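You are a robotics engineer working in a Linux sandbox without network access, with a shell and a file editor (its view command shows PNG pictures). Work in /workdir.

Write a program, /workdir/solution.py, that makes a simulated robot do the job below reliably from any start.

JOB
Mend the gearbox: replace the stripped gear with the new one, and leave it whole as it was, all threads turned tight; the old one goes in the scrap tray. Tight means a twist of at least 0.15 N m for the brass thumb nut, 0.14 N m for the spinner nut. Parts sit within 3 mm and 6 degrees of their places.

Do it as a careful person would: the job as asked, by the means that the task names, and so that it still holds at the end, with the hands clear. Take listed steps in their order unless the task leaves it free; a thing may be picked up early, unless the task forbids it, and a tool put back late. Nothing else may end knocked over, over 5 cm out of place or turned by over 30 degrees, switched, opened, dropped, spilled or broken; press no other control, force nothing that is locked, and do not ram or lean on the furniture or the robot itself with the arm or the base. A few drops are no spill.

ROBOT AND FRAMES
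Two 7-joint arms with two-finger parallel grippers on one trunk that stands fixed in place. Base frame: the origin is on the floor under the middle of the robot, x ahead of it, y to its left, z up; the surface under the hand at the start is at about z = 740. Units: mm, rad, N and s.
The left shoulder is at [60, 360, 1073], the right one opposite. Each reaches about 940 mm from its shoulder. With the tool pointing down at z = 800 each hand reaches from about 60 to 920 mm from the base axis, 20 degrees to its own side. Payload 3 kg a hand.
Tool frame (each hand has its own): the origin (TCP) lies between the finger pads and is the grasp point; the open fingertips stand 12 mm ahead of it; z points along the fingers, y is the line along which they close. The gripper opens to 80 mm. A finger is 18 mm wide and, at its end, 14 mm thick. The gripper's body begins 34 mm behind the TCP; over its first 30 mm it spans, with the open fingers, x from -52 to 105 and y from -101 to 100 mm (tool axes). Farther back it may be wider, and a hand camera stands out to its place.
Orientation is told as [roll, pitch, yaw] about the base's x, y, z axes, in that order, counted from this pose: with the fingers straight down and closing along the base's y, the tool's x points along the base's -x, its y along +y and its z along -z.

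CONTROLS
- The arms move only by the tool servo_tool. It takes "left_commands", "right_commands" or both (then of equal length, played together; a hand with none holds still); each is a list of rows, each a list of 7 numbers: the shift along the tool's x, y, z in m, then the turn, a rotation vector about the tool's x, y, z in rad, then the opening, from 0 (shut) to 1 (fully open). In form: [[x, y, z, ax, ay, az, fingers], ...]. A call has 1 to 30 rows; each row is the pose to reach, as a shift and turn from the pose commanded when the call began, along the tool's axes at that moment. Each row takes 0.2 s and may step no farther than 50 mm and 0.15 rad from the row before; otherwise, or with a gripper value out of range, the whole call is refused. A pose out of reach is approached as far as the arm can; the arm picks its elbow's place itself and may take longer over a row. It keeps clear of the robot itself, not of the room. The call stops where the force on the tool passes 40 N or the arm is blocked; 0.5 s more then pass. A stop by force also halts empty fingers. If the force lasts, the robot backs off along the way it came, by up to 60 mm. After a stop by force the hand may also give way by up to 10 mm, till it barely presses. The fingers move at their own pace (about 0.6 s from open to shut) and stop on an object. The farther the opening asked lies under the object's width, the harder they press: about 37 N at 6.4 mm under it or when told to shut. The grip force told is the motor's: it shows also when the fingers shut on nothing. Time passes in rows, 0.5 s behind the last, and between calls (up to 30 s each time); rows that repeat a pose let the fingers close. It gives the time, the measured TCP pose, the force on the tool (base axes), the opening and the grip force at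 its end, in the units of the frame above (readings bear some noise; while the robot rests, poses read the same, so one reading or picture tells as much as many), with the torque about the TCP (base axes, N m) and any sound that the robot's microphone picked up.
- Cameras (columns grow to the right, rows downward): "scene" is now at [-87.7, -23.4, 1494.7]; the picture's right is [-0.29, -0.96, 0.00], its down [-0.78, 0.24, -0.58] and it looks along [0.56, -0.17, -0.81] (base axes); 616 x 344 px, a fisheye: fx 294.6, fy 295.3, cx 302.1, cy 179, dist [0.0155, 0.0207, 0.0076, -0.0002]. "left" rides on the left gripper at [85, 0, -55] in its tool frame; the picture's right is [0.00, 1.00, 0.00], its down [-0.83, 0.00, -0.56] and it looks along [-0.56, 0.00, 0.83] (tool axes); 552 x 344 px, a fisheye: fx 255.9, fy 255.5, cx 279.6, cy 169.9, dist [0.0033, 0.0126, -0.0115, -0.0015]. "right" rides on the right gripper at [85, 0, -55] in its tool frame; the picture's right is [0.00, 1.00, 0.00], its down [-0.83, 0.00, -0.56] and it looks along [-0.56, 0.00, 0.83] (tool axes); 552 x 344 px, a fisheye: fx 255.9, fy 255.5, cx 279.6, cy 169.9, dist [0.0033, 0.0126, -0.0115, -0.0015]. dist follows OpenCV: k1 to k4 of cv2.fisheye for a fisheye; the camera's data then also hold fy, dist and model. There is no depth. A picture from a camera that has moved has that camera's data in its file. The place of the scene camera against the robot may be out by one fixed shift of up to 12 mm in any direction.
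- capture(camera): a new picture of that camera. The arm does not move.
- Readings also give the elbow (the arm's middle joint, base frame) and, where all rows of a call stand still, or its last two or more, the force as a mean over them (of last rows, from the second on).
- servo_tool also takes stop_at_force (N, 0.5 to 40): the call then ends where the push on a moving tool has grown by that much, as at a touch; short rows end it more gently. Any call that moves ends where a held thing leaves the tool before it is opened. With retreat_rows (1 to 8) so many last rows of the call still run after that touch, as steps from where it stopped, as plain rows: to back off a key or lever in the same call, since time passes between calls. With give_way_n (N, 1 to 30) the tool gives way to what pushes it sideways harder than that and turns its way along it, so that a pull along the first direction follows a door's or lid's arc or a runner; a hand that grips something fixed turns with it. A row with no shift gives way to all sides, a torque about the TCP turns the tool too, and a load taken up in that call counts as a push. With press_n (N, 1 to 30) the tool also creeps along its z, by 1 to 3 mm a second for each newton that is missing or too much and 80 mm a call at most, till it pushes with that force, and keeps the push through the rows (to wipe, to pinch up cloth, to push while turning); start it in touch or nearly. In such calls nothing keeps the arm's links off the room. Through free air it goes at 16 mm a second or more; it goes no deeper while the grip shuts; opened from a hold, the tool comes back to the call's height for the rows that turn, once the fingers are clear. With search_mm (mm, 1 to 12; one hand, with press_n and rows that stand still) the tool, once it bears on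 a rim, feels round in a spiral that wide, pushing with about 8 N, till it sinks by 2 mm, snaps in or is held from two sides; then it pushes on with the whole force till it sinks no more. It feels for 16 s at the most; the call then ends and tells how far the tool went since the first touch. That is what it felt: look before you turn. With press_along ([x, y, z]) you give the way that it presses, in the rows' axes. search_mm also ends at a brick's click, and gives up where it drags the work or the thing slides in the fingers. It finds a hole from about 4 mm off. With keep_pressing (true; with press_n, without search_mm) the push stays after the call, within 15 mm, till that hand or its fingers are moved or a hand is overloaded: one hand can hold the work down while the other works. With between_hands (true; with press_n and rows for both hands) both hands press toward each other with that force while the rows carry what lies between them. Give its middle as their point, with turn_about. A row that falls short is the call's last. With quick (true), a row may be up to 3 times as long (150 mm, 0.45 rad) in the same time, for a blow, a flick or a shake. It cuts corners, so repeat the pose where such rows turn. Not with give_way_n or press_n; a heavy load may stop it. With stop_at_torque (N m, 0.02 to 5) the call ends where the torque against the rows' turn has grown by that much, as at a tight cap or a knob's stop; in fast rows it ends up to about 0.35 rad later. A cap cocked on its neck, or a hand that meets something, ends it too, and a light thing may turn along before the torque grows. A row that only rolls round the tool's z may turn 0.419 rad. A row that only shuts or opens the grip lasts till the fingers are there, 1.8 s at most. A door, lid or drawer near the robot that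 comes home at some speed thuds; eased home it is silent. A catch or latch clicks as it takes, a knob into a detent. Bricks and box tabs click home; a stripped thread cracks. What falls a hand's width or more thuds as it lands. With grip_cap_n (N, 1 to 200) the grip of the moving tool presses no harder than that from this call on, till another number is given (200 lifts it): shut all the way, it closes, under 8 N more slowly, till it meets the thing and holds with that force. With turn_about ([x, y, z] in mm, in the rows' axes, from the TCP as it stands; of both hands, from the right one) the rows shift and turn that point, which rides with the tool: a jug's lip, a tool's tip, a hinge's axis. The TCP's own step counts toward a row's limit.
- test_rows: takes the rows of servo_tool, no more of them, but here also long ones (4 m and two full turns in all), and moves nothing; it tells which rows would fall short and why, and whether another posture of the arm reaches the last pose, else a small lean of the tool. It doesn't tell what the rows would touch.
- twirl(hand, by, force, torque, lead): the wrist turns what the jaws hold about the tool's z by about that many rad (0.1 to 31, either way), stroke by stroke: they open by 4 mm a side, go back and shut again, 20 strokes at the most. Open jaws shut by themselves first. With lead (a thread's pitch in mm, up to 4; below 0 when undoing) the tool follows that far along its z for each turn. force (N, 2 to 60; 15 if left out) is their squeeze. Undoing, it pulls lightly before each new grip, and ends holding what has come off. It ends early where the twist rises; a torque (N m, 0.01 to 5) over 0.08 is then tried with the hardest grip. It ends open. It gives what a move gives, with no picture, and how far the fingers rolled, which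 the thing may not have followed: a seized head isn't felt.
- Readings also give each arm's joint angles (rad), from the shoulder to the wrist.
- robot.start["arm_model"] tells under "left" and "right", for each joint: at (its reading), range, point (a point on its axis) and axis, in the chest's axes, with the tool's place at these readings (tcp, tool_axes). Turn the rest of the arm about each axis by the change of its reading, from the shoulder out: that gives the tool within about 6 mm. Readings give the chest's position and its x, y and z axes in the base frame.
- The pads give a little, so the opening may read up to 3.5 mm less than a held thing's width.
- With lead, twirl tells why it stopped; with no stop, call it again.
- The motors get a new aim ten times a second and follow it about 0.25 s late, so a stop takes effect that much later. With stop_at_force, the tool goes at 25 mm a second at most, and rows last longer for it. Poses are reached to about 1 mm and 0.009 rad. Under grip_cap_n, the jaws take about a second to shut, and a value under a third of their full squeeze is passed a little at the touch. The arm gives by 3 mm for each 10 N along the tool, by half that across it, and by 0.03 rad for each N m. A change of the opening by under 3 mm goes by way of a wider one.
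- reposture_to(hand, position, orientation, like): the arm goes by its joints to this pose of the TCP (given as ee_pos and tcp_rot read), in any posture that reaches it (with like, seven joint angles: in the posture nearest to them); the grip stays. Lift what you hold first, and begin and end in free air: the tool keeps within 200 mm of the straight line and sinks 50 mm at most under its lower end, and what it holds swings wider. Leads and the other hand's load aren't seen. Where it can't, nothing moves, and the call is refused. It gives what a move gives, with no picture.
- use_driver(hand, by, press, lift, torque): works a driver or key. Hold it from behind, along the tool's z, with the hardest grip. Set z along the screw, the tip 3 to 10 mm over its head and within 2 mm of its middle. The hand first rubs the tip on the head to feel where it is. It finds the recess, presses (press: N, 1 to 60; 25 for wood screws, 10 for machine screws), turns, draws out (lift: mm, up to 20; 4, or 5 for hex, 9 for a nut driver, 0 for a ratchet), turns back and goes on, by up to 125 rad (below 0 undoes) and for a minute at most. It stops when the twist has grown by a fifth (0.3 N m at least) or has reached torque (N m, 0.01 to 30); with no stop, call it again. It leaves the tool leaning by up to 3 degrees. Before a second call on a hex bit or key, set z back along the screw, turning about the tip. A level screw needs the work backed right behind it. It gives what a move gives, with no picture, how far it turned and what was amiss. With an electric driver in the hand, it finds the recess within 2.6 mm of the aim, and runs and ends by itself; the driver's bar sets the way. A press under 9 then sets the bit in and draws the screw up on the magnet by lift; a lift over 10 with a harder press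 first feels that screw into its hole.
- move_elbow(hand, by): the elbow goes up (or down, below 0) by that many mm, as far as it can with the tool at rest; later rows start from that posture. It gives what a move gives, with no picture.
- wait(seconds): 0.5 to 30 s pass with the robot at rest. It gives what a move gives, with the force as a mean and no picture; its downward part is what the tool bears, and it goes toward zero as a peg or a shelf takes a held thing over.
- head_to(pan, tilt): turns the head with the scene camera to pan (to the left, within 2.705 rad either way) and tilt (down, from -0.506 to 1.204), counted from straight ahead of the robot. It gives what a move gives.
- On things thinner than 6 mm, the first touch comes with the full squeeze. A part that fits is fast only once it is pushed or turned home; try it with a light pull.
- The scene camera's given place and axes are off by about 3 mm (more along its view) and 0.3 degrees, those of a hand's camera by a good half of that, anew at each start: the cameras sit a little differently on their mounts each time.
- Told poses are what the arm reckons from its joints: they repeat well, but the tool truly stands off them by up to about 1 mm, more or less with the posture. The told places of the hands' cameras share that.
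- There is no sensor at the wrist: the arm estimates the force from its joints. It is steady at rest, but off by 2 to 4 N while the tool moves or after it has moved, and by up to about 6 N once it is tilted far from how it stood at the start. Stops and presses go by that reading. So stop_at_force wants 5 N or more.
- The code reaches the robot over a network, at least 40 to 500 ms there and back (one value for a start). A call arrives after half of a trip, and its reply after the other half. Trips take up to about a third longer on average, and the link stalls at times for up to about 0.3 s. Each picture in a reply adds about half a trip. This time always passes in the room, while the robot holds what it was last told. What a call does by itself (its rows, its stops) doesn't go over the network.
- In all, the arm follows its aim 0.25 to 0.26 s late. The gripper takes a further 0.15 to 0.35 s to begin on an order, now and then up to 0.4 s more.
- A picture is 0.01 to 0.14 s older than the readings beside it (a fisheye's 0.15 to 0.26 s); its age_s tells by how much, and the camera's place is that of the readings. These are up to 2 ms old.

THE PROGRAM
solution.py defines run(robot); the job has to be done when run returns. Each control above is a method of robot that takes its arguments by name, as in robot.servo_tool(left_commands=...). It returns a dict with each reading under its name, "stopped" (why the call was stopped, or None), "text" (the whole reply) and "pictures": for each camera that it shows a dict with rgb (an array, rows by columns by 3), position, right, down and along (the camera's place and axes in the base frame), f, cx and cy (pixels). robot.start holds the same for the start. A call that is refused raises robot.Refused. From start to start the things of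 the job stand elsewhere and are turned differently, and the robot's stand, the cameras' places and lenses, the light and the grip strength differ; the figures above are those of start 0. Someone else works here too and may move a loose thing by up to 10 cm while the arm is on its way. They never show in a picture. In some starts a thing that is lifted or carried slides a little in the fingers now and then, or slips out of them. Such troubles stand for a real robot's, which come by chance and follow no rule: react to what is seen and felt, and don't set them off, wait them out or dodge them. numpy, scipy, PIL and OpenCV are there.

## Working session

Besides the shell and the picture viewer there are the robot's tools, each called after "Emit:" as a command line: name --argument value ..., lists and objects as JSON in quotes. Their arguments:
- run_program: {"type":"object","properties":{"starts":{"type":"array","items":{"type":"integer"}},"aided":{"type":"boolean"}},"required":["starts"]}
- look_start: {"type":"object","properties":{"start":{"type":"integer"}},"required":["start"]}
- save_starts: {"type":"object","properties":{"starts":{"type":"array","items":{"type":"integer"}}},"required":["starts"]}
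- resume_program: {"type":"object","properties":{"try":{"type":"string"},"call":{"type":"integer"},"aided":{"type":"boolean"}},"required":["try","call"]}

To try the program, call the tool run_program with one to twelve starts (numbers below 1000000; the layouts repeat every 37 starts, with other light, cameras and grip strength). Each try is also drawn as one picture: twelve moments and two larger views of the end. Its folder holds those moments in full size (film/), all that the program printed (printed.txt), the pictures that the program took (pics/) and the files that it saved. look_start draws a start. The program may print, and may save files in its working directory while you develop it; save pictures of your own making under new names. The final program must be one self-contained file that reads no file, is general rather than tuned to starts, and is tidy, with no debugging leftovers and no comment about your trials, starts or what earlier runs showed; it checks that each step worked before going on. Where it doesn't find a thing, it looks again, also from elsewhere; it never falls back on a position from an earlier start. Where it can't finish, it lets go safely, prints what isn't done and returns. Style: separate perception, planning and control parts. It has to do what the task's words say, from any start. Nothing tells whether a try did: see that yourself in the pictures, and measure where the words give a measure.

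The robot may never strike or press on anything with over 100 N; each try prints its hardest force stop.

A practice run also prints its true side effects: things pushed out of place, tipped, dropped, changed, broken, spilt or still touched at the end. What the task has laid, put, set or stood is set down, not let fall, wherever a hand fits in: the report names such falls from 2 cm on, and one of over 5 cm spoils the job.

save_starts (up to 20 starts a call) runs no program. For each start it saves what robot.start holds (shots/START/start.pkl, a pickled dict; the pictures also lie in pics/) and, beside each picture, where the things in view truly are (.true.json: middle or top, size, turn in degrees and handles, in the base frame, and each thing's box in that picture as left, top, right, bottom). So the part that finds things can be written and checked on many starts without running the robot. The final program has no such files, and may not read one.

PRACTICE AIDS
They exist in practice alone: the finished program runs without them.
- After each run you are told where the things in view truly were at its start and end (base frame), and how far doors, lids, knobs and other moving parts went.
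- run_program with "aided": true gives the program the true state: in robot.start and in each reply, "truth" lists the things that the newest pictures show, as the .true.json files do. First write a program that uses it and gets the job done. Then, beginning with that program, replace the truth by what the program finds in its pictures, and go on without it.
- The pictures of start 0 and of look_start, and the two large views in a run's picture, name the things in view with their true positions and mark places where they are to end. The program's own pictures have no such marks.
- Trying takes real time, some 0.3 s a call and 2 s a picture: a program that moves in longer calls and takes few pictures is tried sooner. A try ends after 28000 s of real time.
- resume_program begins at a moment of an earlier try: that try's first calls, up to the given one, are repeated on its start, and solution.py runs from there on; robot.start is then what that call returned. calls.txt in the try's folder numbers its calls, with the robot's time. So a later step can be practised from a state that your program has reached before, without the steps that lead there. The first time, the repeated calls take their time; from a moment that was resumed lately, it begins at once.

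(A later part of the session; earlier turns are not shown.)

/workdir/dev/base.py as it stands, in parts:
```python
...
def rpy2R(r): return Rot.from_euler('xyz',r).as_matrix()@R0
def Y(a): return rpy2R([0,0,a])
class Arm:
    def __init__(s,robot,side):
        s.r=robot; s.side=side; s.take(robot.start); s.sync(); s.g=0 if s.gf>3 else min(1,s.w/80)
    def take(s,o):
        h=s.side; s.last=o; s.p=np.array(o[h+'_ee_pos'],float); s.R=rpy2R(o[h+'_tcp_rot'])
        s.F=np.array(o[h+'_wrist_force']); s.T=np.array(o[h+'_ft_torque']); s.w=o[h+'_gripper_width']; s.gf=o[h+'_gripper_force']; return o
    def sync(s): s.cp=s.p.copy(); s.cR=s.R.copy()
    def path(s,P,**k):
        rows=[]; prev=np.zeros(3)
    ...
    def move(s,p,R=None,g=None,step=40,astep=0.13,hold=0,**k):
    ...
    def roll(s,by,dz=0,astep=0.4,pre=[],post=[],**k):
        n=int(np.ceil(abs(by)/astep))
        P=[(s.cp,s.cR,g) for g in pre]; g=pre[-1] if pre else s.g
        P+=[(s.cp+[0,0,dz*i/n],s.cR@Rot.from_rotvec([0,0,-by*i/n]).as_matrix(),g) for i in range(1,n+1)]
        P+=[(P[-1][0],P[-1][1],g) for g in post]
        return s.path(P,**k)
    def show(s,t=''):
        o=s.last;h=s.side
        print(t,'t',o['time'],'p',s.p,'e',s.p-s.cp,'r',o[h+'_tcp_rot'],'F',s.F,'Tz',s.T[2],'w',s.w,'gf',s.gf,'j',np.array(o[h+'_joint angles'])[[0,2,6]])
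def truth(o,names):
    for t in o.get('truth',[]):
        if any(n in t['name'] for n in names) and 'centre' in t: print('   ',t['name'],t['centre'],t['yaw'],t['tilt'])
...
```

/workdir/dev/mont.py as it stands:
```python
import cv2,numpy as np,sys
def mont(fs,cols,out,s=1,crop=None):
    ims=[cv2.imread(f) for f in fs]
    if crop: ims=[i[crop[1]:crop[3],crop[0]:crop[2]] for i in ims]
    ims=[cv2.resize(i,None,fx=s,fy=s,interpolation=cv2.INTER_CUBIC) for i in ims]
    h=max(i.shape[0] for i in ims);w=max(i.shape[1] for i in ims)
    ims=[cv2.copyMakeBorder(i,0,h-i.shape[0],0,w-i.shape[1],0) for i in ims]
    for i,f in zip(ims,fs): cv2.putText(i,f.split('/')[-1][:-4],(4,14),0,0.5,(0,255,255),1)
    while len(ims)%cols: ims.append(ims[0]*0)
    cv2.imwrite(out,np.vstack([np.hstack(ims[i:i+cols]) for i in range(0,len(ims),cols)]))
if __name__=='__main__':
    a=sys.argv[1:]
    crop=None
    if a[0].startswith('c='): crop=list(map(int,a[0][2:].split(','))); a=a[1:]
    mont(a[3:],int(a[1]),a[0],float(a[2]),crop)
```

Emit:
run_program --starts '[0,12,2]' --aided true

```text
start 0: the program ran to its end; ended at 79 s after 40 calls; force stops 0; side effects: dv spinner is still touched; picture: runs/008_start0/film.png
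truly, at the start (base frame, mm): new gear middle [609.0, 88.0, 763.0], turned 159.0 degrees; gear guard middle [750.0, 100.0, 826.0], turned -90.0 degrees; slow flyer propeller middle [750.0, 100.0, 859.0], turned -90.0 degrees; brass thumb nut middle [750.0, 156.0, 837.0], turned -90.0 degrees; brass thumb nut middle [750.0, 44.0, 837.0], turned -90.0 degrees; spinner nut middle [750.0, 100.0, 880.0], turned -90.0 degrees; stripped gear middle [750.0, 100.0, 831.0], turned -90.0 degrees; scrap tray top [703.0, -136.0, 744.0], turned 118.0 degrees; drive parts board middle [730.0, 365.0, 752.0], turned -90.0 degrees; scrap tray middle [703.0, -136.0, 754.0], turned 118.0 degrees
truly, at the end (base frame, mm): new gear middle [609.0, 88.0, 763.0], turned 159.0 degrees; gear guard middle [750.0, 100.0, 826.0], turned -90.0 degrees; slow flyer propeller middle [750.0, 100.0, 859.0], turned -90.0 degrees; brass thumb nut middle [750.0, 156.0, 837.0], turned -90.0 degrees; brass thumb nut middle [750.0, 44.0, 837.0], turned -90.0 degrees; spinner nut middle [750.0, 100.0, 890.0], turned -50.0 degrees; stripped gear middle [750.0, 100.0, 831.0], turned -90.0 degrees; scrap tray top [703.0, -136.0, 744.0], turned 118.0 degrees; leaflet middle [941.0, -28.0, 873.0], turned -92.0 degrees; scrap tray middle [703.0, -136.0, 754.0], turned 118.0 degrees; drive parts board middle [730.0, 365.0, 752.0], turned -90.0 degrees
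r [-0.002, 0.004, 1.606] F [-2.8  0.2  1.2] Tz 0.2 w 25.5 gf 36.8 j [ 0.52 -0.22  1.87]
    spinner nut [750.0, 100.0, 884.0] -71.0 0
back t 48.2 p [749.9 100.1 880.7] e [-0.1   0.1  -0.36] r [-0.002, -0.004, 3.079] F [-1.1  3.2 -0.8] Tz 0.1 w 35.4 gf 0.0 j [-0.07  0.62 -2.58]
grip t 49.4 p [750.1  99.3 881.4] e [ 0.1  -0.7   0.34] r [0.0, -0.002, 3.08] F [-1.2 -1.6  1.5] Tz 0.11 w 25.8 gf 36.6 j [-0.07  0.62 -2.57]
turned t 52.4 p [749.9  99.3 881.9] e [-0.1  -0.7   0.08] r [-0.002, 0.005, 1.609] F [-1.8 -3.9 -0.2] Tz 0.2 w 25.8 gf 36.9 j [ 0.52 -0.21  1.87]
    spinner nut [750.0, 100.0, 884.0] -156.0 0
back t 55.9 p [749.8 100.  882.3] e [-0.2   0.    0.48] r [0.002, 0.003, 3.08] F [0.6 0.6 0. ] Tz 0.18 w 35.7 gf 0.0 j [-0.08  0.63 -2.57]
grip t 57.1 p [749.8  99.6 881.8] e [-0.2  -0.4  -0.02] r [0.004, 0.003, 3.082] F [-0.4 -0.8  0.3] Tz 0.18 w 25.8 gf 36.6 j [-0.08  0.63 -2.57]
turned t 60.1 p [749.7  99.6 882.3] e [-0.3  -0.4  -0.28] r [0.0, 0.003, 1.607] F [-1.3 -2.  -0.6] Tz 0.12 w 25.8 gf 36.8 j [ 0.51 -0.21  1.87]
    spinner nut [750.0, 100.0, 885.0] 118.0 0
back t 63.7 p [750.3 100.2 883.3] e [0.3  0.2  0.72] r [-0.003, -0.002, 3.073] F [-0.4  2.9  0.5] Tz 0.28 w 36.0 gf 0.0 j [-0.08  0.63 -2.58]
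grip t 64.9 p [750.2  99.5 883. ] e [ 0.2  -0.5   0.42] r [-0.002, -0.004, 3.088] F [-1.2 -0.7 -0.2] Tz 0.13 w 26.2 gf 36.9 j [-0.07  0.62 -2.57]
turned t 67.9 p [749.9  99.3 883.5] e [-0.1  -0.7   0.15] r [-0.002, 0.004, 1.609] F [ 0.  -1.3  0.7] Tz 0.21 w 26.2 gf 36.6 j [ 0.51 -0.21  1.88]
    spinner nut [750.0, 100.0, 886.0] 34.0 0
pull t 68.7 p [749.9  99.3 883.5] e [-0.1  -0.7  -2.85] r [0.0, 0.004, 1.609] F [ 2.5 -2.6 -4.6] Tz 0.18 w 26.2 gf 36.6 j [ 0.51 -0.21  1.88]
back t 73.8 p [750.4 100.2 884.3] e [0.4  0.2  0.95] r [0.0, 0.0, 3.079] F [ 0.6  3.1 -0.2] Tz 0.26 w 36.0 gf 0.1 j [-0.06  0.6  -2.59]
grip t 75.0 p [749.9  99.4 883.5] e [-0.1  -0.6   0.15] r [0.002, 0.0, 3.079] F [0.9 0.8 0.2] Tz 0.23 w 25.8 gf 36.8 j [-0.06  0.6  -2.58]
turned t 78.0 p [750.   99.9 884.3] e [ 0.   -0.1   0.19] r [0.0, 0.002, 1.61] F [-1.1  1.  -1.6] Tz 0.1 w 25.8 gf 36.9 j [ 0.53 -0.23  1.87]
    spinner nut [750.0, 100.0, 887.0] -49.0 0
pull t 78.8 p [750.4 100.5 887.5] e [0.4  0.5  0.39] r [-0.002, 0.002, 1.604] F [-1.8  0.7  0.4] Tz 0.17 w 25.8 gf 37.2 j [ 0.53 -0.23  1.86]
end t 78.8 p [750.4 100.5 887.5] e [0.4  0.5  0.39] r [-0.002, 0.002, 1.604] F [-1.8  0.7  0.4] Tz 0.17 w 25.8 gf 37.2 j [ 0.53 -0.23  1.86]
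    spinner nut [750.0, 101.0, 890.0] -50.0 0

start 12: the program ran to its end; ended at 87 s after 40 calls; force stops 0; side effects: dv spinner is still touched; picture: runs/008_start12/film.png
truly, at the start (base frame, mm): new gear middle [683.0, -158.0, 763.0], turned -82.0 degrees; gear guard middle [800.0, 100.0, 826.0], turned -90.0 degrees; slow flyer propeller middle [800.0, 100.0, 859.0], turned -90.0 degrees; brass thumb nut middle [800.0, 156.0, 837.0], turned -90.0 degrees; brass thumb nut middle [800.0, 44.0, 837.0], turned -90.0 degrees; spinner nut middle [800.0, 100.0, 880.0], turned -90.0 degrees; stripped gear middle [800.0, 100.0, 831.0], turned -90.0 degrees; scrap tray top [860.0, -155.0, 744.0], turned -90.0 degrees
truly, at the end (base frame, mm): new gear middle [683.0, -158.0, 763.0], turned -82.0 degrees; gear guard middle [800.0, 100.0, 826.0], turned -90.0 degrees; slow flyer propeller middle [800.0, 100.0, 859.0], turned -90.0 degrees; brass thumb nut middle [800.0, 156.0, 837.0], turned -90.0 degrees; brass thumb nut middle [800.0, 44.0, 837.0], turned -90.0 degrees; spinner nut middle [800.0, 100.0, 890.0], turned -50.0 degrees; stripped gear middle [800.0, 100.0, 831.0], turned -90.0 degrees; scrap tray top [860.0, -155.0, 744.0], turned -90.0 degrees; leaflet middle [1053.0, 112.0, 873.0], turned -93.0 degrees; scrap tray middle [860.0, -155.0, 754.0], turned -90.0 degrees; drive parts board middle [780.0, 365.0, 752.0], turned -90.0 degrees
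0.44] r [-0.003, 0.0, 1.602] F [-1.1 -0.8  0.9] Tz -0.01 w 25.5 gf 32.9 j [ 0.41 -0.13  1.9 ]
    spinner nut [800.0, 100.0, 884.0] -70.0 0
back t 53.3 p [799.7 100.6 880.6] e [-0.3   0.6  -0.46] r [0.004, 0.002, 3.073] F [ 0.7 -1.6  1.4] Tz -0.09 w 35.6 gf 0.0 j [ 0.02  0.6  -2.67]
grip t 54.8 p [800.3 100.2 881.7] e [0.3  0.2  0.64] r [0.004, 0.0, 3.084] F [ 0.9 -2.7  0.3] Tz -0.13 w 25.8 gf 33.4 j [ 0.03  0.6  -2.66]
turned t 58.0 p [800.3 100.5 882.7] e [0.3  0.5  0.88] r [0.0, -0.002, 1.606] F [-0.4 -1.6  1. ] Tz 0.01 w 25.8 gf 33.0 j [ 0.41 -0.14  1.9 ]
    spinner nut [800.0, 100.0, 884.0] -155.0 0
back t 61.9 p [800.3 100.6 881.9] e [0.3  0.6  0.08] r [-0.004, 0.005, 3.08] F [-0.9 -0.3 -0.2] Tz -0.16 w 35.8 gf 0.0 j [ 0.04  0.58 -2.67]
grip t 63.3 p [800.1 100.3 882. ] e [0.1  0.3  0.18] r [-0.003, 0.004, 3.087] F [-0.6 -0.9 -0.7] Tz -0.2 w 26.0 gf 33.2 j [ 0.04  0.58 -2.66]
turned t 66.6 p [800.3 100.  883. ] e [0.3  0.   0.42] r [0.0, -0.002, 1.604] F [-0.9 -1.4 -0.5] Tz -0.13 w 26.0 gf 33.4 j [ 0.4  -0.11  1.9 ]
    spinner nut [800.0, 100.0, 885.0] 120.0 0
back t 70.3 p [800.3 100.  882.5] e [ 0.3   0.   -0.08] r [0.002, 0.0, 3.077] F [-0.7 -1.1  0.2] Tz -0.03 w 36.1 gf 0.0 j [ 0.04  0.56 -2.68]
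grip t 71.8 p [800.3 100.  882.6] e [0.3  0.   0.02] r [0.001, 0.0, 3.086] F [-1.6 -1.4 -0.4] Tz -0.08 w 26.0 gf 33.3 j [ 0.04  0.56 -2.67]
turned t 75.0 p [800.4 100.  883.5] e [0.4  0.   0.15] r [0.0, -0.001, 1.606] F [ 0.1 -0.1 -0.3] Tz -0.03 w 26.0 gf 33.5 j [ 0.41 -0.13  1.9 ]
    spinner nut [800.0, 100.0, 886.0] 35.0 0
pull t 76.1 p [800.4 100.  883.5] e [ 0.4   0.   -2.85] r [0.002, -0.002, 1.602] F [ 1.9 -1.2 -6.5] Tz -0.01 w 26.0 gf 33.1 j [ 0.41 -0.13  1.9 ]
back t 81.0 p [800.1  99.9 882.9] e [ 0.1  -0.1  -0.45] r [0.002, 0.004, 3.072] F [-0.7 -1.8  0.2] Tz -0.08 w 36.1 gf 0.1 j [ 0.03  0.59 -2.67]
grip t 82.5 p [800.4 100.  883.4] e [0.4  0.   0.05] r [0.002, 0.003, 3.082] F [-0.7 -2.2 -0.1] Tz -0.14 w 25.8 gf 32.3 j [ 0.03  0.59 -2.67]
turned t 85.7 p [800.4 100.3 884.2] e [0.4  0.3  0.09] r [0.0, 0.002, 1.603] F [-1.2 -0.5 -0.2] Tz -0.09 w 25.8 gf 32.9 j [ 0.39 -0.1   1.9 ]
    spinner nut [800.0, 100.0, 887.0] -50.0 0
pull t 86.7 p [800.1 100.3 887.3] e [0.1  0.3  0.19] r [0.0, 0.002, 1.599] F [-0.8 -0.7 -1.5] Tz -0.18 w 25.8 gf 32.5 j [ 0.39 -0.1   1.9 ]
end t 86.7 p [800.1 100.3 887.3] e [0.1  0.3  0.19] r [0.0, 0.002, 1.599] F [-0.8 -0.7 -1.5] Tz -0.18 w 25.8 gf 32.5 j [ 0.39 -0.1   1.9 ]
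    spinner nut [800.0, 100.0, 890.0] -50.0 0

start 2: the program ran to its end; ended at 79 s after 40 calls; force stops 0; side effects: dv spinner is still touched; picture: runs/008_start2/film.png
truly, at the start (base frame, mm): new gear middle [646.0, 245.0, 763.0], turned 178.0 degrees; gear guard middle [750.0, 300.0, 826.0], turned -90.0 degrees; slow flyer propeller middle [750.0, 300.0, 859.0], turned -90.0 degrees; brass thumb nut middle [750.0, 356.0, 837.0], turned -90.0 degrees; brass thumb nut middle [750.0, 244.0, 837.0], turned -90.0 degrees; spinner nut middle [750.0, 300.0, 880.0], turned -90.0 degrees; stripped gear middle [750.0, 300.0, 831.0], turned -90.0 degrees; scrap tray top [810.0, 45.0, 744.0], turned -90.0 degrees; drive parts board middle [730.0, 565.0, 752.0], turned -90.0 degrees
truly, at the end (base frame, mm): new gear middle [646.0, 245.0, 763.0], turned 178.0 degrees; gear guard middle [750.0, 300.0, 826.0], turned -90.0 degrees; slow flyer propeller middle [750.0, 300.0, 859.0], turned -90.0 degrees; brass thumb nut middle [750.0, 356.0, 837.0], turned -90.0 degrees; brass thumb nut middle [750.0, 244.0, 837.0], turned -90.0 degrees; spinner nut middle [750.0, 299.0, 889.0], turned -49.0 degrees; stripped gear middle [750.0, 300.0, 831.0], turned -90.0 degrees; scrap tray top [810.0, 45.0, 744.0], turned -90.0 degrees; leaflet middle [993.0, 403.0, 873.0], turned -93.0 degrees; scrap tray middle [810.0, 45.0, 754.0], turned -90.0 degrees; drive parts board middle [730.0, 565.0, 752.0], turned -90.0 degrees
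 -0.003, 1.603] F [-0.7  0.4  0.9] Tz -0.04 w 25.5 gf 30.9 j [ 0.31 -0.27  1.57]
    spinner nut [750.0, 300.0, 884.0] -70.0 0
back t 48.6 p [749.7 299.3 881.6] e [-0.3  -0.7   0.54] r [0.0, 0.003, 3.075] F [ 0.1 -0.2  0.5] Tz 0.1 w 35.7 gf 0.1 j [-0.39  0.59 -2.84]
grip t 49.7 p [749.8 299.8 881.7] e [-0.2  -0.2   0.64] r [0.0, 0.004, 3.081] F [-0.7  2.   1.1] Tz 0.01 w 25.8 gf 30.5 j [-0.39  0.59 -2.84]
turned t 52.7 p [750.2 300.1 882.4] e [0.2  0.1  0.58] r [0.002, 0.0, 1.599] F [ 0.   0.7 -0.7] Tz -0.04 w 25.8 gf 31.2 j [ 0.32 -0.27  1.56]
    spinner nut [750.0, 300.0, 884.0] -155.0 0
back t 56.2 p [749.4 298.9 881.5] e [-0.6  -1.1  -0.32] r [-0.004, 0.001, 3.072] F [ 0.5 -0.9 -0.1] Tz 0.09 w 36.1 gf 0.1 j [-0.4   0.6  -2.84]
grip t 57.4 p [749.6 299.8 882.3] e [-0.4  -0.2   0.48] r [-0.004, 0.002, 3.079] F [0.2 1.4 0.7] Tz 0.08 w 26.2 gf 31.5 j [-0.4   0.6  -2.83]
turned t 60.6 p [749.7 300.3 882.9] e [-0.3   0.3   0.32] r [-0.003, 0.0, 1.601] F [-0.4  0.5  1. ] Tz -0.03 w 26.2 gf 31.1 j [ 0.3  -0.26  1.57]
    spinner nut [750.0, 300.0, 885.0] 120.0 0
back t 64.2 p [749.6 299.6 882.8] e [-0.4  -0.4   0.22] r [-0.003, 0.0, 3.077] F [1.1 0.4 0.4] Tz 0.07 w 36.1 gf 0.0 j [-0.39  0.59 -2.84]
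grip t 65.5 p [749.6 299.9 883.3] e [-0.4  -0.1   0.72] r [-0.002, 0.002, 3.079] F [ 1.1 -0.4  0.6] Tz -0.06 w 26.2 gf 30.9 j [-0.4   0.59 -2.84]
turned t 68.5 p [750.  300.3 884. ] e [0.   0.3  0.65] r [-0.002, 0.0, 1.604] F [-0.8  0.1  0.7] Tz 0.01 w 26.2 gf 31.2 j [ 0.31 -0.27  1.57]
    spinner nut [750.0, 300.0, 886.0] 36.0 0
pull t 69.4 p [750.  300.3 884. ] e [ 0.    0.3  -2.35] r [-0.002, 0.0, 1.602] F [ 0.8  0.  -4.4] Tz 0.05 w 26.2 gf 31.3 j [ 0.31 -0.27  1.57]
back t 73.9 p [749.7 299.8 883.5] e [-0.3  -0.2   0.15] r [-0.002, 0.003, 3.076] F [ 0.4 -0.1  0.4] Tz 0.05 w 36.1 gf 0.1 j [-0.39  0.58 -2.85]
grip t 75.2 p [749.9 300.  883.7] e [-0.1   0.    0.35] r [-0.002, 0.004, 3.08] F [-0.8 -0.8 -0.3] Tz 0.0 w 25.8 gf 31.1 j [-0.39  0.58 -2.84]
turned t 78.3 p [750.1 300.4 884.7] e [0.1  0.4  0.59] r [0.0, 0.003, 1.601] F [ 0.  -0.5  0.5] Tz 0.04 w 25.8 gf 31.2 j [ 0.31 -0.27  1.56]
    spinner nut [750.0, 300.0, 887.0] -49.0 0
pull t 79.2 p [750.3 299.4 887.3] e [ 0.3  -0.6   0.19] r [0.002, 0.003, 1.601] F [-0.9  0.1  0. ] Tz -0.09 w 25.8 gf 31.1 j [ 0.31 -0.27  1.56]
end t 79.2 p [750.3 299.4 887.3] e [ 0.3  -0.6   0.19] r [0.002, 0.003, 1.601] F [-0.9  0.1  0. ] Tz -0.09 w 25.8 gf 31.1 j [ 0.31 -0.27  1.56]
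    spinner nut [750.0, 299.0, 889.0] -49.0 0
```

```bash
cd /workdir; ls runs; cat runs/*_start12/printed.txt
```

```text
004_start0
005_start0
006_start0
007_start0
008_start0
008_start12
008_start2
a t 2.7 p [800.1 100.3 950.7] e [0.1 0.3 0.7] r [0.0, 0.002, 0.002] F [-0.5  0.4  0.3] Tz -0.12 w 44.0 gf 0.1 j [0.26 0.14 0.38]
held t 4.4 p [800.1 100.3 950.2] e [0.1 0.3 0.2] r [0.0, 0.0, 0.0] F [-0.3 -0.6  0.1] Tz -0.09 w 44.0 gf 0.0 j [0.26 0.14 0.38]
nudge t 5.4 p [800.8 100.3 950.1] e [0.3 0.3 0.1] r [0.0, 0.0, 0.0] F [ 0.4 -0.9  0.2] Tz -0.09 w 44.0 gf 0.1 j [0.26 0.14 0.38]
nudge t 6.5 p [800.8 100.3 950.2] e [-0.2  0.3  0.2] r [0.0, 0.0, 0.0] F [ 0.1 -1.2  0.2] Tz -0.13 w 44.0 gf 0.2 j [0.26 0.14 0.38]
nudge t 7.5 p [800.8 100.3 950.2] e [0.3 0.3 0.2] r [0.0, 0.0, 0.0] F [ 0.2 -1.2  0. ] Tz -0.11 w 44.0 gf 0.1 j [0.26 0.14 0.38]
nudge t 8.6 p [800.  100.5 950.3] e [0.  0.5 0.3] r [0.0, 0.0, 0.002] F [-0.1 -1.3  0.4] Tz -0.12 w 44.0 gf 0.2 j [0.26 0.14 0.38]
nudge t 9.7 p [800.  100.4 950.2] e [ 0.  -0.1  0.2] r [0.0, 0.0, 0.0] F [ 0.  -1.   0.2] Tz -0.13 w 44.0 gf 0.1 j [0.26 0.14 0.38]
nudge t 10.7 p [800.  100.4 950.3] e [0.  0.4 0.3] r [0.0, 0.0, 0.0] F [-0.2 -1.1  0.2] Tz -0.14 w 44.0 gf 0.0 j [0.26 0.14 0.38]
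at off t 12.0 p [801.5 102.2 877.9] e [ 0.   0.2 -0.1] r [0.0, 0.0, 0.0] F [-0.9 -0.3  0.5] Tz -0.03 w 44.0 gf 0.0 j [0.26 0.13 0.38]
grip off t 13.9 p [801.6 100.2 877.9] e [ 0.1 -1.8 -0.1] r [-0.004, 0.0, 0.0] F [ 0.1 -4.5 -0.4] Tz -0.07 w 26.0 gf 32.4 j [0.26 0.14 0.38]
open t 15.6 p [801.7 100.1 877.9] e [ 0.2 -1.9 -0.1] r [-0.002, 0.0, 0.0] F [-0.8 -0.5 -0.4] Tz -0.03 w 40.0 gf 0.1 j [0.26 0.14 0.38]
at t 16.7 p [800.4 100.6 877.8] e [ 0.4  0.6 -0.2] r [-0.002, 0.0, 0.0] F [-0.6 -0.8 -0.1] Tz -0.04 w 40.0 gf 0.0 j [0.26 0.14 0.39]
back t 19.1 p [800.2 100.  877.3] e [ 0.2  0.  -0.7] r [-0.002, 0.004, 3.075] F [-0.7 -1.3  0.8] Tz -0.09 w 40.0 gf 0.1 j [ 0.04  0.56 -2.68]
   EXTRA {'stopped': None, 'time': 19.1, "left joints allow a turn about the tool's z of": [1.047, -5.061]}
grip t 20.6 p [800.  100.2 878.2] e [0.  0.2 0.2] r [-0.001, 0.004, 3.084] F [ 0.  -2.   1.4] Tz -0.14 w 26.0 gf 34.0 j [ 0.04  0.56 -2.67]
turned t 23.9 p [799.9 100.4 879.2] e [-0.1   0.4   0.44] r [-0.003, 0.0, 1.6] F [-1.3 -0.7  0.3] Tz -0.16 w 26.0 gf 32.9 j [ 0.41 -0.12  1.9 ]
    spinner nut [800.0, 100.0, 881.0] -175.0 0
back t 27.5 p [800.1  99.5 879.1] e [ 0.1  -0.5   0.34] r [0.0, 0.002, 3.074] F [-0.8 -0.4  0.1] Tz 0.0 w 36.1 gf 0.1 j [ 0.05  0.56 -2.68]
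grip t 28.9 p [800.  100.2 878.5] e [ 0.    0.2  -0.26] r [0.0, 0.002, 3.084] F [ 0.  -0.1  0.9] Tz -0.03 w 25.8 gf 33.1 j [ 0.05  0.56 -2.67]
turned t 32.2 p [800.3 100.5 879.7] e [0.3  0.5  0.17] r [-0.002, 0.002, 1.604] F [-1.  -0.5  0.3] Tz -0.11 w 25.8 gf 33.4 j [ 0.41 -0.14  1.89]
    spinner nut [800.0, 100.0, 882.0] 100.0 0
back t 36.1 p [800.6 100.5 880. ] e [0.6  0.5  0.47] r [-0.001, 0.004, 3.072] F [ 0.3 -0.9  0.8] Tz -0.12 w 35.8 gf 0.0 j [ 0.03  0.58 -2.67]
grip t 37.5 p [800.4 100.3 879.7] e [0.4  0.3  0.17] r [-0.002, 0.004, 3.081] F [ 0.6 -0.3  0.7] Tz -0.15 w 25.5 gf 33.2 j [ 0.04  0.58 -2.67]
turned t 40.8 p [800.2 100.2 880.6] e [0.2  0.2  0.31] r [0.0, 0.0, 1.607] F [-0.3 -1.9  0.9] Tz -0.09 w 25.5 gf 33.5 j [ 0.42 -0.15  1.89]
    spinner nut [800.0, 100.0, 883.0] 16.0 0
back t 44.7 p [799.8 100.4 880.1] e [-0.2   0.4  -0.19] r [0.002, 0.0, 3.077] F [-1.1 -1.1 -0.5] Tz -0.08 w 35.6 gf 0.1 j [ 0.04  0.57 -2.68]
grip t 46.2 p [800.  100.3 880.5] e [0.   0.3  0.21] r [0.002, 0.0, 3.082] F [-1.5 -1.4  0. ] Tz -0.09 w 25.8 gf 33.1 j [ 0.04  0.57 -2.67]
turned t 49.4 p [800.1 100.5 881.5] e [0.1  0.5  0.44] r [-0.003, 0.0, 1.602] F [-1.1 -0.8  0.9] Tz -0.01 w 25.5 gf 32.9 j [ 0.41 -0.13  1.9 ]
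    spinner nut [800.0, 100.0, 884.0] -70.0 0
back t 53.3 p [799.7 100.6 880.6] e [-0.3   0.6  -0.46] r [0.004, 0.002, 3.073] F [ 0.7 -1.6  1.4] Tz -0.09 w 35.6 gf 0.0 j [ 0.02  0.6  -2.67]
grip t 54.8 p [800.3 100.2 881.7] e [0.3  0.2  0.64] r [0.004, 0.0, 3.084] F [ 0.9 -2.7  0.3] Tz -0.13 w 25.8 gf 33.4 j [ 0.03  0.6  -2.66]
turned t 58.0 p [800.3 100.5 882.7] e [0.3  0.5  0.88] r [0.0, -0.002, 1.606] F [-0.4 -1.6  1. ] Tz 0.01 w 25.8 gf 33.0 j [ 0.41 -0.14  1.9 ]
    spinner nut [800.0, 100.0, 884.0] -155.0 0
back t 61.9 p [800.3 100.6 881.9] e [0.3  0.6  0.08] r [-0.004, 0.005, 3.08] F [-0.9 -0.3 -0.2] Tz -0.16 w 35.8 gf 0.0 j [ 0.04  0.58 -2.67]
grip t 63.3 p [800.1 100.3 882. ] e [0.1  0.3  0.18] r [-0.003, 0.004, 3.087] F [-0.6 -0.9 -0.7] Tz -0.2 w 26.0 gf 33.2 j [ 0.04  0.58 -2.66]
turned t 66.6 p [800.3 100.  883. ] e [0.3  0.   0.42] r [0.0, -0.002, 1.604] F [-0.9 -1.4 -0.5] Tz -0.13 w 26.0 gf 33.4 j [ 0.4  -0.11  1.9 ]
    spinner nut [800.0, 100.0, 885.0] 120.0 0
back t 70.3 p [800.3 100.  882.5] e [ 0.3   0.   -0.08] r [0.002, 0.0, 3.077] F [-0.7 -1.1  0.2] Tz -0.03 w 36.1 gf 0.0 j [ 0.04  0.56 -2.68]
grip t 71.8 p [800.3 100.  882.6] e [0.3  0.   0.02] r [0.001, 0.0, 3.086] F [-1.6 -1.4 -0.4] Tz -0.08 w 26.0 gf 33.3 j [ 0.04  0.56 -2.67]
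turned t 75.0 p [800.4 100.  883.5] e [0.4  0.   0.15] r [0.0, -0.001, 1.606] F [ 0.1 -0.1 -0.3] Tz -0.03 w 26.0 gf 33.5 j [ 0.41 -0.13  1.9 ]
    spinner nut [800.0, 100.0, 886.0] 35.0 0
pull t 76.1 p [800.4 100.  883.5] e [ 0.4   0.   -2.85] r [0.002, -0.002, 1.602] F [ 1.9 -1.2 -6.5] Tz -0.01 w 26.0 gf 33.1 j [ 0.41 -0.13  1.9 ]
back t 81.0 p [800.1  99.9 882.9] e [ 0.1  -0.1  -0.45] r [0.002, 0.004, 3.072] F [-0.7 -1.8  0.2] Tz -0.08 w 36.1 gf 0.1 j [ 0.03  0.59 -2.67]
grip t 82.5 p [800.4 100.  883.4] e [0.4  0.   0.05] r [0.002, 0.003, 3.082] F [-0.7 -2.2 -0.1] Tz -0.14 w 25.8 gf 32.3 j [ 0.03  0.59 -2.67]
turned t 85.7 p [800.4 100.3 884.2] e [0.4  0.3  0.09] r [0.0, 0.002, 1.603] F [-1.2 -0.5 -0.2] Tz -0.09 w 25.8 gf 32.9 j [ 0.39 -0.1   1.9 ]
    spinner nut [800.0, 100.0, 887.0] -50.0 0
pull t 86.7 p [800.1 100.3 887.3] e [0.1  0.3  0.19] r [0.0, 0.002, 1.599] F [-0.8 -0.7 -1.5] Tz -0.18 w 25.8 gf 32.5 j [ 0.39 -0.1   1.9 ]
end t 86.7 p [800.1 100.3 887.3] e [0.1  0.3  0.19] r [0.0, 0.002, 1.599] F [-0.8 -0.7 -1.5] Tz -0.18 w 25.8 gf 32.5 j [ 0.39 -0.1   1.9 ]
    spinner nut [800.0, 100.0, 890.0] -50.0 0
```

```bash
cd /workdir; python3 - <<'E'
s=open('dev/base.py').read()
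s=s.replace("class Arm:","""_log=open('log.txt','w')
def print(*a):
    _log.write(' '.join(map(str,a))+'\\n'); _log.flush()
class Arm:""")
open('dev/base.py','w').write(s)
E
cat > dev/e6.py <<'E'
def run(robot):
    L=Arm(robot,'left'); Rr=Arm(robot,'right')
    def snap(t,n=(),c='left'):
        o=robot.capture(camera=c); L.show(t); truth(o,n); return o
    L.cR=Y(1.6)
    L.move([750,100,930]); L.move([640,365,930],Y(0)); L.move([640,365,772])
    L.move([640,365,755],step=2,stop_at_force=6); L.show('set')
    L.move(L.cp,g=0.5); L.move([640,365,930])
    X=Y(np.pi/2)
    L.move([750,100,930],X); L.move([750,100,866],step=15); L.move(L.cp,g=0); L.move([750,100,920],step=10)
    L.move([695,365,920]); L.move([695,365,770]); L.move([695,365,750],step=2,stop_at_force=6); L.show('setprop')
    L.move(L.cp,g=0.42); L.move([695,365,930]); snap('prop',['prop','spinner'])
    L.move([600,50,950],Y(0)); Rr.move([600,-170,950],rpy2R([0,0,np.pi/2])); Rr.move([600,-90,950],rpy2R([0,-0.9,np.pi/2])); snap('prof',c='right')
    L.move(L.cp,Y(np.pi/2)); snap('prof',c='right'); Rr.move([550,-300,1100],Y(0))
    L.move([750,156,950],X); L.move([750,156,846],step=20); snap('atnut')
    L.roll(-1.5,astep=0.1); L.show('roll'); L.roll(-1.5,astep=0.1); L.show('roll'); snap('a')
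    for i in range(16):
        L.move(L.cp,g=0); L.show('grip')
        L.roll(4.2,dz=0.8*4.2/2/np.pi); L.show('turned'); truth(L.last,['brass'])
        if i>=3:
            z=L.cp.copy(); L.move(z+[0,0,3]); L.show('pull'); 
            if L.p[2]-z[2]>2.2: break
            L.move(z)
        L.roll(-4.2,pre=[0.39]); 
    L.move(L.cp+[0,0,30],Y(0));snap('end',['brass'])
E
cat dev/base.py dev/e6.py > solution.py
```

```text
(no output)
```

Emit:
resume_program --try "runs/008_start0" --call 40 --aided true

```text
start 0: the program ran to its end; ended at 221 s after 73 calls; force stops 0; side effects: dv nut0 is still touched; picture: runs/009_start0/film.png
truly, at the start (base frame, mm): new gear middle [609.0, 88.0, 763.0], turned 159.0 degrees; gear guard middle [750.0, 100.0, 826.0], turned -90.0 degrees; slow flyer propeller middle [750.0, 100.0, 859.0], turned -90.0 degrees; brass thumb nut middle [750.0, 156.0, 837.0], turned -90.0 degrees; brass thumb nut middle [750.0, 44.0, 837.0], turned -90.0 degrees; spinner nut middle [750.0, 100.0, 880.0], turned -90.0 degrees; stripped gear middle [750.0, 100.0, 831.0], turned -90.0 degrees; scrap tray top [703.0, -136.0, 744.0], turned 118.0 degrees; drive parts board middle [730.0, 365.0, 752.0], turned -90.0 degrees; scrap tray middle [703.0, -136.0, 754.0], turned 118.0 degrees
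truly, at the end (base frame, mm): new gear middle [609.0, 88.0, 763.0], turned 159.0 degrees; gear guard middle [750.0, 100.0, 826.0], turned -90.0 degrees; slow flyer propeller middle [695.0, 365.0, 754.0], turned -90.0 degrees; brass thumb nut middle [750.0, 156.0, 876.0], turned -38.0 degrees; brass thumb nut middle [750.0, 44.0, 837.0], turned -90.0 degrees; spinner nut middle [640.0, 365.0, 765.0], turned -142.0 degrees; stripped gear middle [750.0, 100.0, 831.0], turned -90.0 degrees; scrap tray top [703.0, -136.0, 744.0], turned 118.0 degrees; drive parts board middle [730.0, 365.0, 752.0], turned -90.0 degrees; leaflet middle [941.0, -28.0, 873.0], turned -92.0 degrees; scrap tray middle [703.0, -136.0, 754.0], turned 118.0 degrees; quad propeller middle [656.0, -460.0, 763.0], turned -90.0 degrees; quad propeller middle [712.0, -460.0, 763.0], turned -90.0 degrees; quad propeller middle [768.0, -460.0, 763.0], turned -90.0 degrees; propeller board middle [740.0, -460.0, 752.0], turned -90.0 degrees
```

```bash
cd /workdir; r=$(ls -d runs/* | tail -1); ls $r; cut -c1-170 $r/log.txt | grep -v 'brass thumb nut \[750.0, 44' ; python3 dev/mont.py v/a.png 2 1.5 $(ls $r/pics/*.png | tail -6)
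```

```text
calls.txt
film
film.png
log.txt
pics
printed.txt
solution.py
STOP stopped in row 7 (left hand): the force on the tool changed by as much as was asked; the commanded pose now lies on the row's line, as far along as the tool got
set t 86.6 p [639.7 364.7 762.4] e [-0.3  -0.3   0.03] r [0.004, -0.002, 0.0] F [-1.   1.9 -0.3] Tz 0.1 w 25.8 gf 37.3 j [ 0.06 -0.06 -0.06]
STOP stopped in row 8 (left hand): the force on the tool changed by as much as was asked; the commanded pose now lies on the row's line, as far along as the tool got
setprop t 102.6 p [695.2 364.4 760.8] e [ 0.2 -0.6  0. ] r [0.0, 0.0, 1.571] F [ 0.3  0.4 -1.9] Tz 0.14 w 17.0 gf 37.1 j [ 0.21 -0.22  1.39]
prop t 105.5 p [694.2 364.6 929.8] e [-0.8 -0.4 -0.2] r [0.002, 0.0, 1.571] F [-2.5  2.2 -0.2] Tz 0.09 w 34.0 gf 0.2 j [ 0.28 -0.31  1.45]
    slow flyer propeller [695.0, 365.0, 754.0] -90.0 0
    spinner nut [640.0, 365.0, 765.0] -142.0 0
prof t 108.8 p [600.2  49.4 950. ] e [ 0.2 -0.6  0. ] r [0.002, 0.002, -0.002] F [-0.7  3.  -0.5] Tz 0.11 w 34.0 gf 0.0 j [0.47 0.06 0.54]
prof t 117.5 p [599.7  49.7 949.7] e [-0.3 -0.3 -0.3] r [0.0, 0.002, 1.574] F [0.1 2.3 0.3] Tz 0.15 w 34.0 gf 0.1 j [ 0.66 -0.15  2.05]
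atnut t 124.6 p [750.3 155.8 846.2] e [ 0.3 -0.2  0.2] r [0.0, 0.004, 1.571] F [0.4 1.3 1.5] Tz 0.27 w 34.0 gf 0.0 j [ 0.42 -0.17  1.77]
roll t 128.3 p [750.  155.5 846.2] e [ 0.  -0.5  0.2] r [0.004, -0.002, 0.07] F [-1.2  2.7  0.4] Tz 0.11 w 34.0 gf 0.1 j [0.21 0.09 0.41]
roll t 131.9 p [750.1 155.6 845.7] e [ 0.1 -0.4 -0.3] r [0.004, 0.002, -1.433] F [0.6 2.6 0.8] Tz 0.11 w 34.0 gf 0.0 j [ 0.01  0.36 -0.96]
a t 131.9 p [750.1 155.6 845.7] e [ 0.1 -0.4 -0.3] r [0.004, 0.002, -1.433] F [0.6 2.6 0.8] Tz 0.11 w 34.0 gf 0.0 j [ 0.01  0.36 -0.96]
grip t 133.1 p [749.9 155.6 845.7] e [-0.1 -0.4 -0.3] r [0.004, 0.002, -1.431] F [-0.7  2.9  0.6] Tz 0.28 w 21.8 gf 37.1 j [ 0.01  0.36 -0.96]
turned t 136.8 p [749.3 156.3 846.8] e [-0.7   0.3   0.27] r [0.005, 0.002, 2.339] F [-4.9  6.  -1.2] Tz 0.05 w 21.8 gf 37.0 j [ 1.11 -1.46  2.07]
    brass thumb nut [750.0, 156.0, 837.0] 119.0 0
grip t 142.2 p [749.8 155.1 846.7] e [-0.2  -0.9   0.17] r [-0.002, 0.004, -1.87] F [1.5 1.8 0.4] Tz 0.25 w 21.8 gf 37.2 j [ 1.07 -1.27 -2.1 ]
turned t 145.1 p [749.5 156.2 847.3] e [-0.5   0.2   0.23] r [-0.002, -0.002, 2.335] F [ 2.2  4.7 -0.3] Tz 0.21 w 21.8 gf 36.9 j [ 1.11 -1.45  2.08]
    brass thumb nut [750.0, 156.0, 838.0] 0.0 0
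grip t 149.5 p [749.7 155.2 846.4] e [-0.3  -0.8  -0.67] r [-0.002, -0.003, -1.87] F [-1.9  1.3  1.2] Tz 0.26 w 21.8 gf 36.3 j [ 1.06 -1.23 -2.1 ]
turned t 152.3 p [749.6 155.7 846.9] e [-0.4 -0.3 -0.7] r [0.0, -0.003, 2.335] F [1.9 4.3 1.1] Tz 0.22 w 21.8 gf 36.8 j [ 1.11 -1.45  2.08]
    brass thumb nut [750.0, 156.0, 838.0] -120.0 0
grip t 156.9 p [749.7 155.5 847.3] e [-0.3 -0.5 -0.3] r [-0.002, -0.002, -1.866] F [0.7 3.9 0.2] Tz 0.21 w 21.8 gf 37.3 j [ 1.07 -1.24 -2.1 ]
turned t 159.7 p [750.  155.7 847.8] e [ 0.   -0.3  -0.34] r [0.002, -0.005, 2.339] F [-0.4  2.4  0.3] Tz 0.23 w 21.8 gf 36.7 j [ 1.11 -1.45  2.08]
    brass thumb nut [750.0, 156.0, 839.0] 121.0 0
pull t 160.5 p [750.  155.7 847.9] e [ 0.   -0.3  -3.24] r [0.002, -0.003, 2.335] F [ 0.2  1.3 -5.3] Tz 0.1 w 21.8 gf 37.5 j [ 1.11 -1.45  2.08]
grip t 165.9 p [749.7 155.5 848.1] e [-0.3  -0.5  -0.04] r [-0.002, 0.0, -1.864] F [-0.9  2.7  1.1] Tz 0.13 w 21.8 gf 37.3 j [ 1.07 -1.27 -2.1 ]
turned t 168.8 p [749.7 155.8 848.5] e [-0.3  -0.2  -0.17] r [-0.002, -0.003, 2.335] F [0.2 3.9 1.3] Tz 0.07 w 21.8 gf 36.8 j [ 1.11 -1.45  2.08]
    brass thumb nut [750.0, 156.0, 840.0] 1.0 0
pull t 169.6 p [749.7 155.8 848.6] e [-0.3  -0.2  -3.07] r [-0.002, -0.003, 2.335] F [ 1.1  1.  -6. ] Tz 0.17 w 21.8 gf 36.9 j [ 1.11 -1.45  2.08]
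grip t 175.4 p [749.6 155.4 848.6] e [-0.4  -0.6  -0.07] r [-0.002, 0.002, -1.866] F [-1.   1.3  2.1] Tz 0.08 w 21.8 gf 37.2 j [ 1.08 -1.27 -2.1 ]
turned t 178.2 p [749.7 155.9 849.2] e [-0.3  -0.1  -0.01] r [-0.005, -0.002, 2.333] F [-1.4  4.6  1.5] Tz 0.23 w 21.8 gf 36.7 j [ 1.11 -1.45  2.07]
    brass thumb nut [750.0, 156.0, 840.0] -119.0 0
pull t 179.0 p [749.8 155.9 849.3] e [-0.2  -0.1  -2.91] r [0.0, 0.002, 2.333] F [ 0.7  2.6 -6.2] Tz 0.25 w 21.8 gf 36.9 j [ 1.11 -1.45  2.07]
grip t 184.8 p [749.6 155.6 848.8] e [-0.4  -0.4  -0.41] r [-0.004, 0.002, -1.862] F [ 0.7  2.2 -0.4] Tz 0.32 w 21.8 gf 37.0 j [ 1.07 -1.27 -2.1 ]
turned t 187.7 p [749.5 156.1 849.3] e [-0.5   0.1  -0.44] r [-0.002, -0.002, 2.333] F [ 1.4  4.3 -1.4] Tz 0.05 w 21.8 gf 37.2 j [ 1.11 -1.45  2.07]
    brass thumb nut [750.0, 156.0, 841.0] 120.0 0
pull t 188.4 p [749.5 156.1 849.3] e [-0.5   0.1  -3.44] r [-0.002, -0.002, 2.33] F [ 1.4  1.7 -7.8] Tz 0.09 w 21.8 gf 37.0 j [ 1.11 -1.45  2.07]
grip t 193.9 p [749.8 155.4 849.1] e [-0.2  -0.6  -0.64] r [-0.003, 0.0, -1.862] F [ 0.7  4.2 -0.6] Tz 0.28 w 21.8 gf 37.0 j [ 1.07 -1.27 -2.1 ]
turned t 196.7 p [749.9 156.  849.6] e [-0.1   0.   -0.68] r [-0.002, -0.004, 2.337] F [-1.9  5.1  1.2] Tz 0.16 w 21.8 gf 37.3 j [ 1.11 -1.45  2.08]
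    brass thumb nut [750.0, 156.0, 841.0] 1.0 0
pull t 197.5 p [749.9 156.  849.6] e [-0.1   0.   -3.68] r [-0.002, -0.004, 2.333] F [ 0.   1.5 -5.3] Tz 0.17 w 21.8 gf 37.2 j [ 1.11 -1.45  2.07]
grip t 202.9 p [750.1 156.1 849.9] e [ 0.1   0.1  -0.38] r [-0.004, 0.0, -1.868] F [-2.   2.8  1.2] Tz 0.21 w 21.8 gf 37.1 j [ 1.07 -1.27 -2.1 ]
turned t 205.7 p [750.2 155.6 850.3] e [ 0.2  -0.4  -0.51] r [0.0, 0.0, 2.335] F [-0.3  2.4  0. ] Tz 0.1 w 21.8 gf 37.0 j [ 1.11 -1.45  2.08]
    brass thumb nut [750.0, 156.0, 842.0] -120.0 0
pull t 206.5 p [750.2 155.6 850.4] e [ 0.2  -0.4  -3.41] r [0.0, 0.0, 2.337] F [ 1.   2.2 -6.4] Tz 0.11 w 21.8 gf 37.5 j [ 1.11 -1.45  2.08]
grip t 211.9 p [749.7 155.3 849.9] e [-0.3  -0.7  -0.91] r [-0.003, 0.002, -1.864] F [-0.3  3.8  0.3] Tz 0.2 w 21.8 gf 37.3 j [ 1.07 -1.27 -2.1 ]
turned t 214.7 p [749.7 155.6 851. ] e [-0.3  -0.4  -0.35] r [-0.003, -0.003, 2.335] F [-1.1  2.9  0.8] Tz 0.06 w 21.8 gf 36.1 j [ 1.11 -1.46  2.08]
    brass thumb nut [750.0, 155.0, 843.0] 120.0 0
pull t 215.5 p [749.5 155.3 854.3] e [-0.5  -0.7  -0.05] r [-0.002, -0.003, 2.332] F [0.7 3.7 0.6] Tz 0.14 w 21.8 gf 37.2 j [ 1.11 -1.46  2.07]
end t 220.5 p [750.2 155.5 884. ] e [ 0.2  -0.5  -0.35] r [0.002, 0.0, -0.431] F [-1.2  1.8  1.3] Tz 0.22 w 21.8 gf 37.0 j [ 1.09 -1.34 -0.67]
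    brass thumb nut [750.0, 156.0, 876.0] -38.0 0
```

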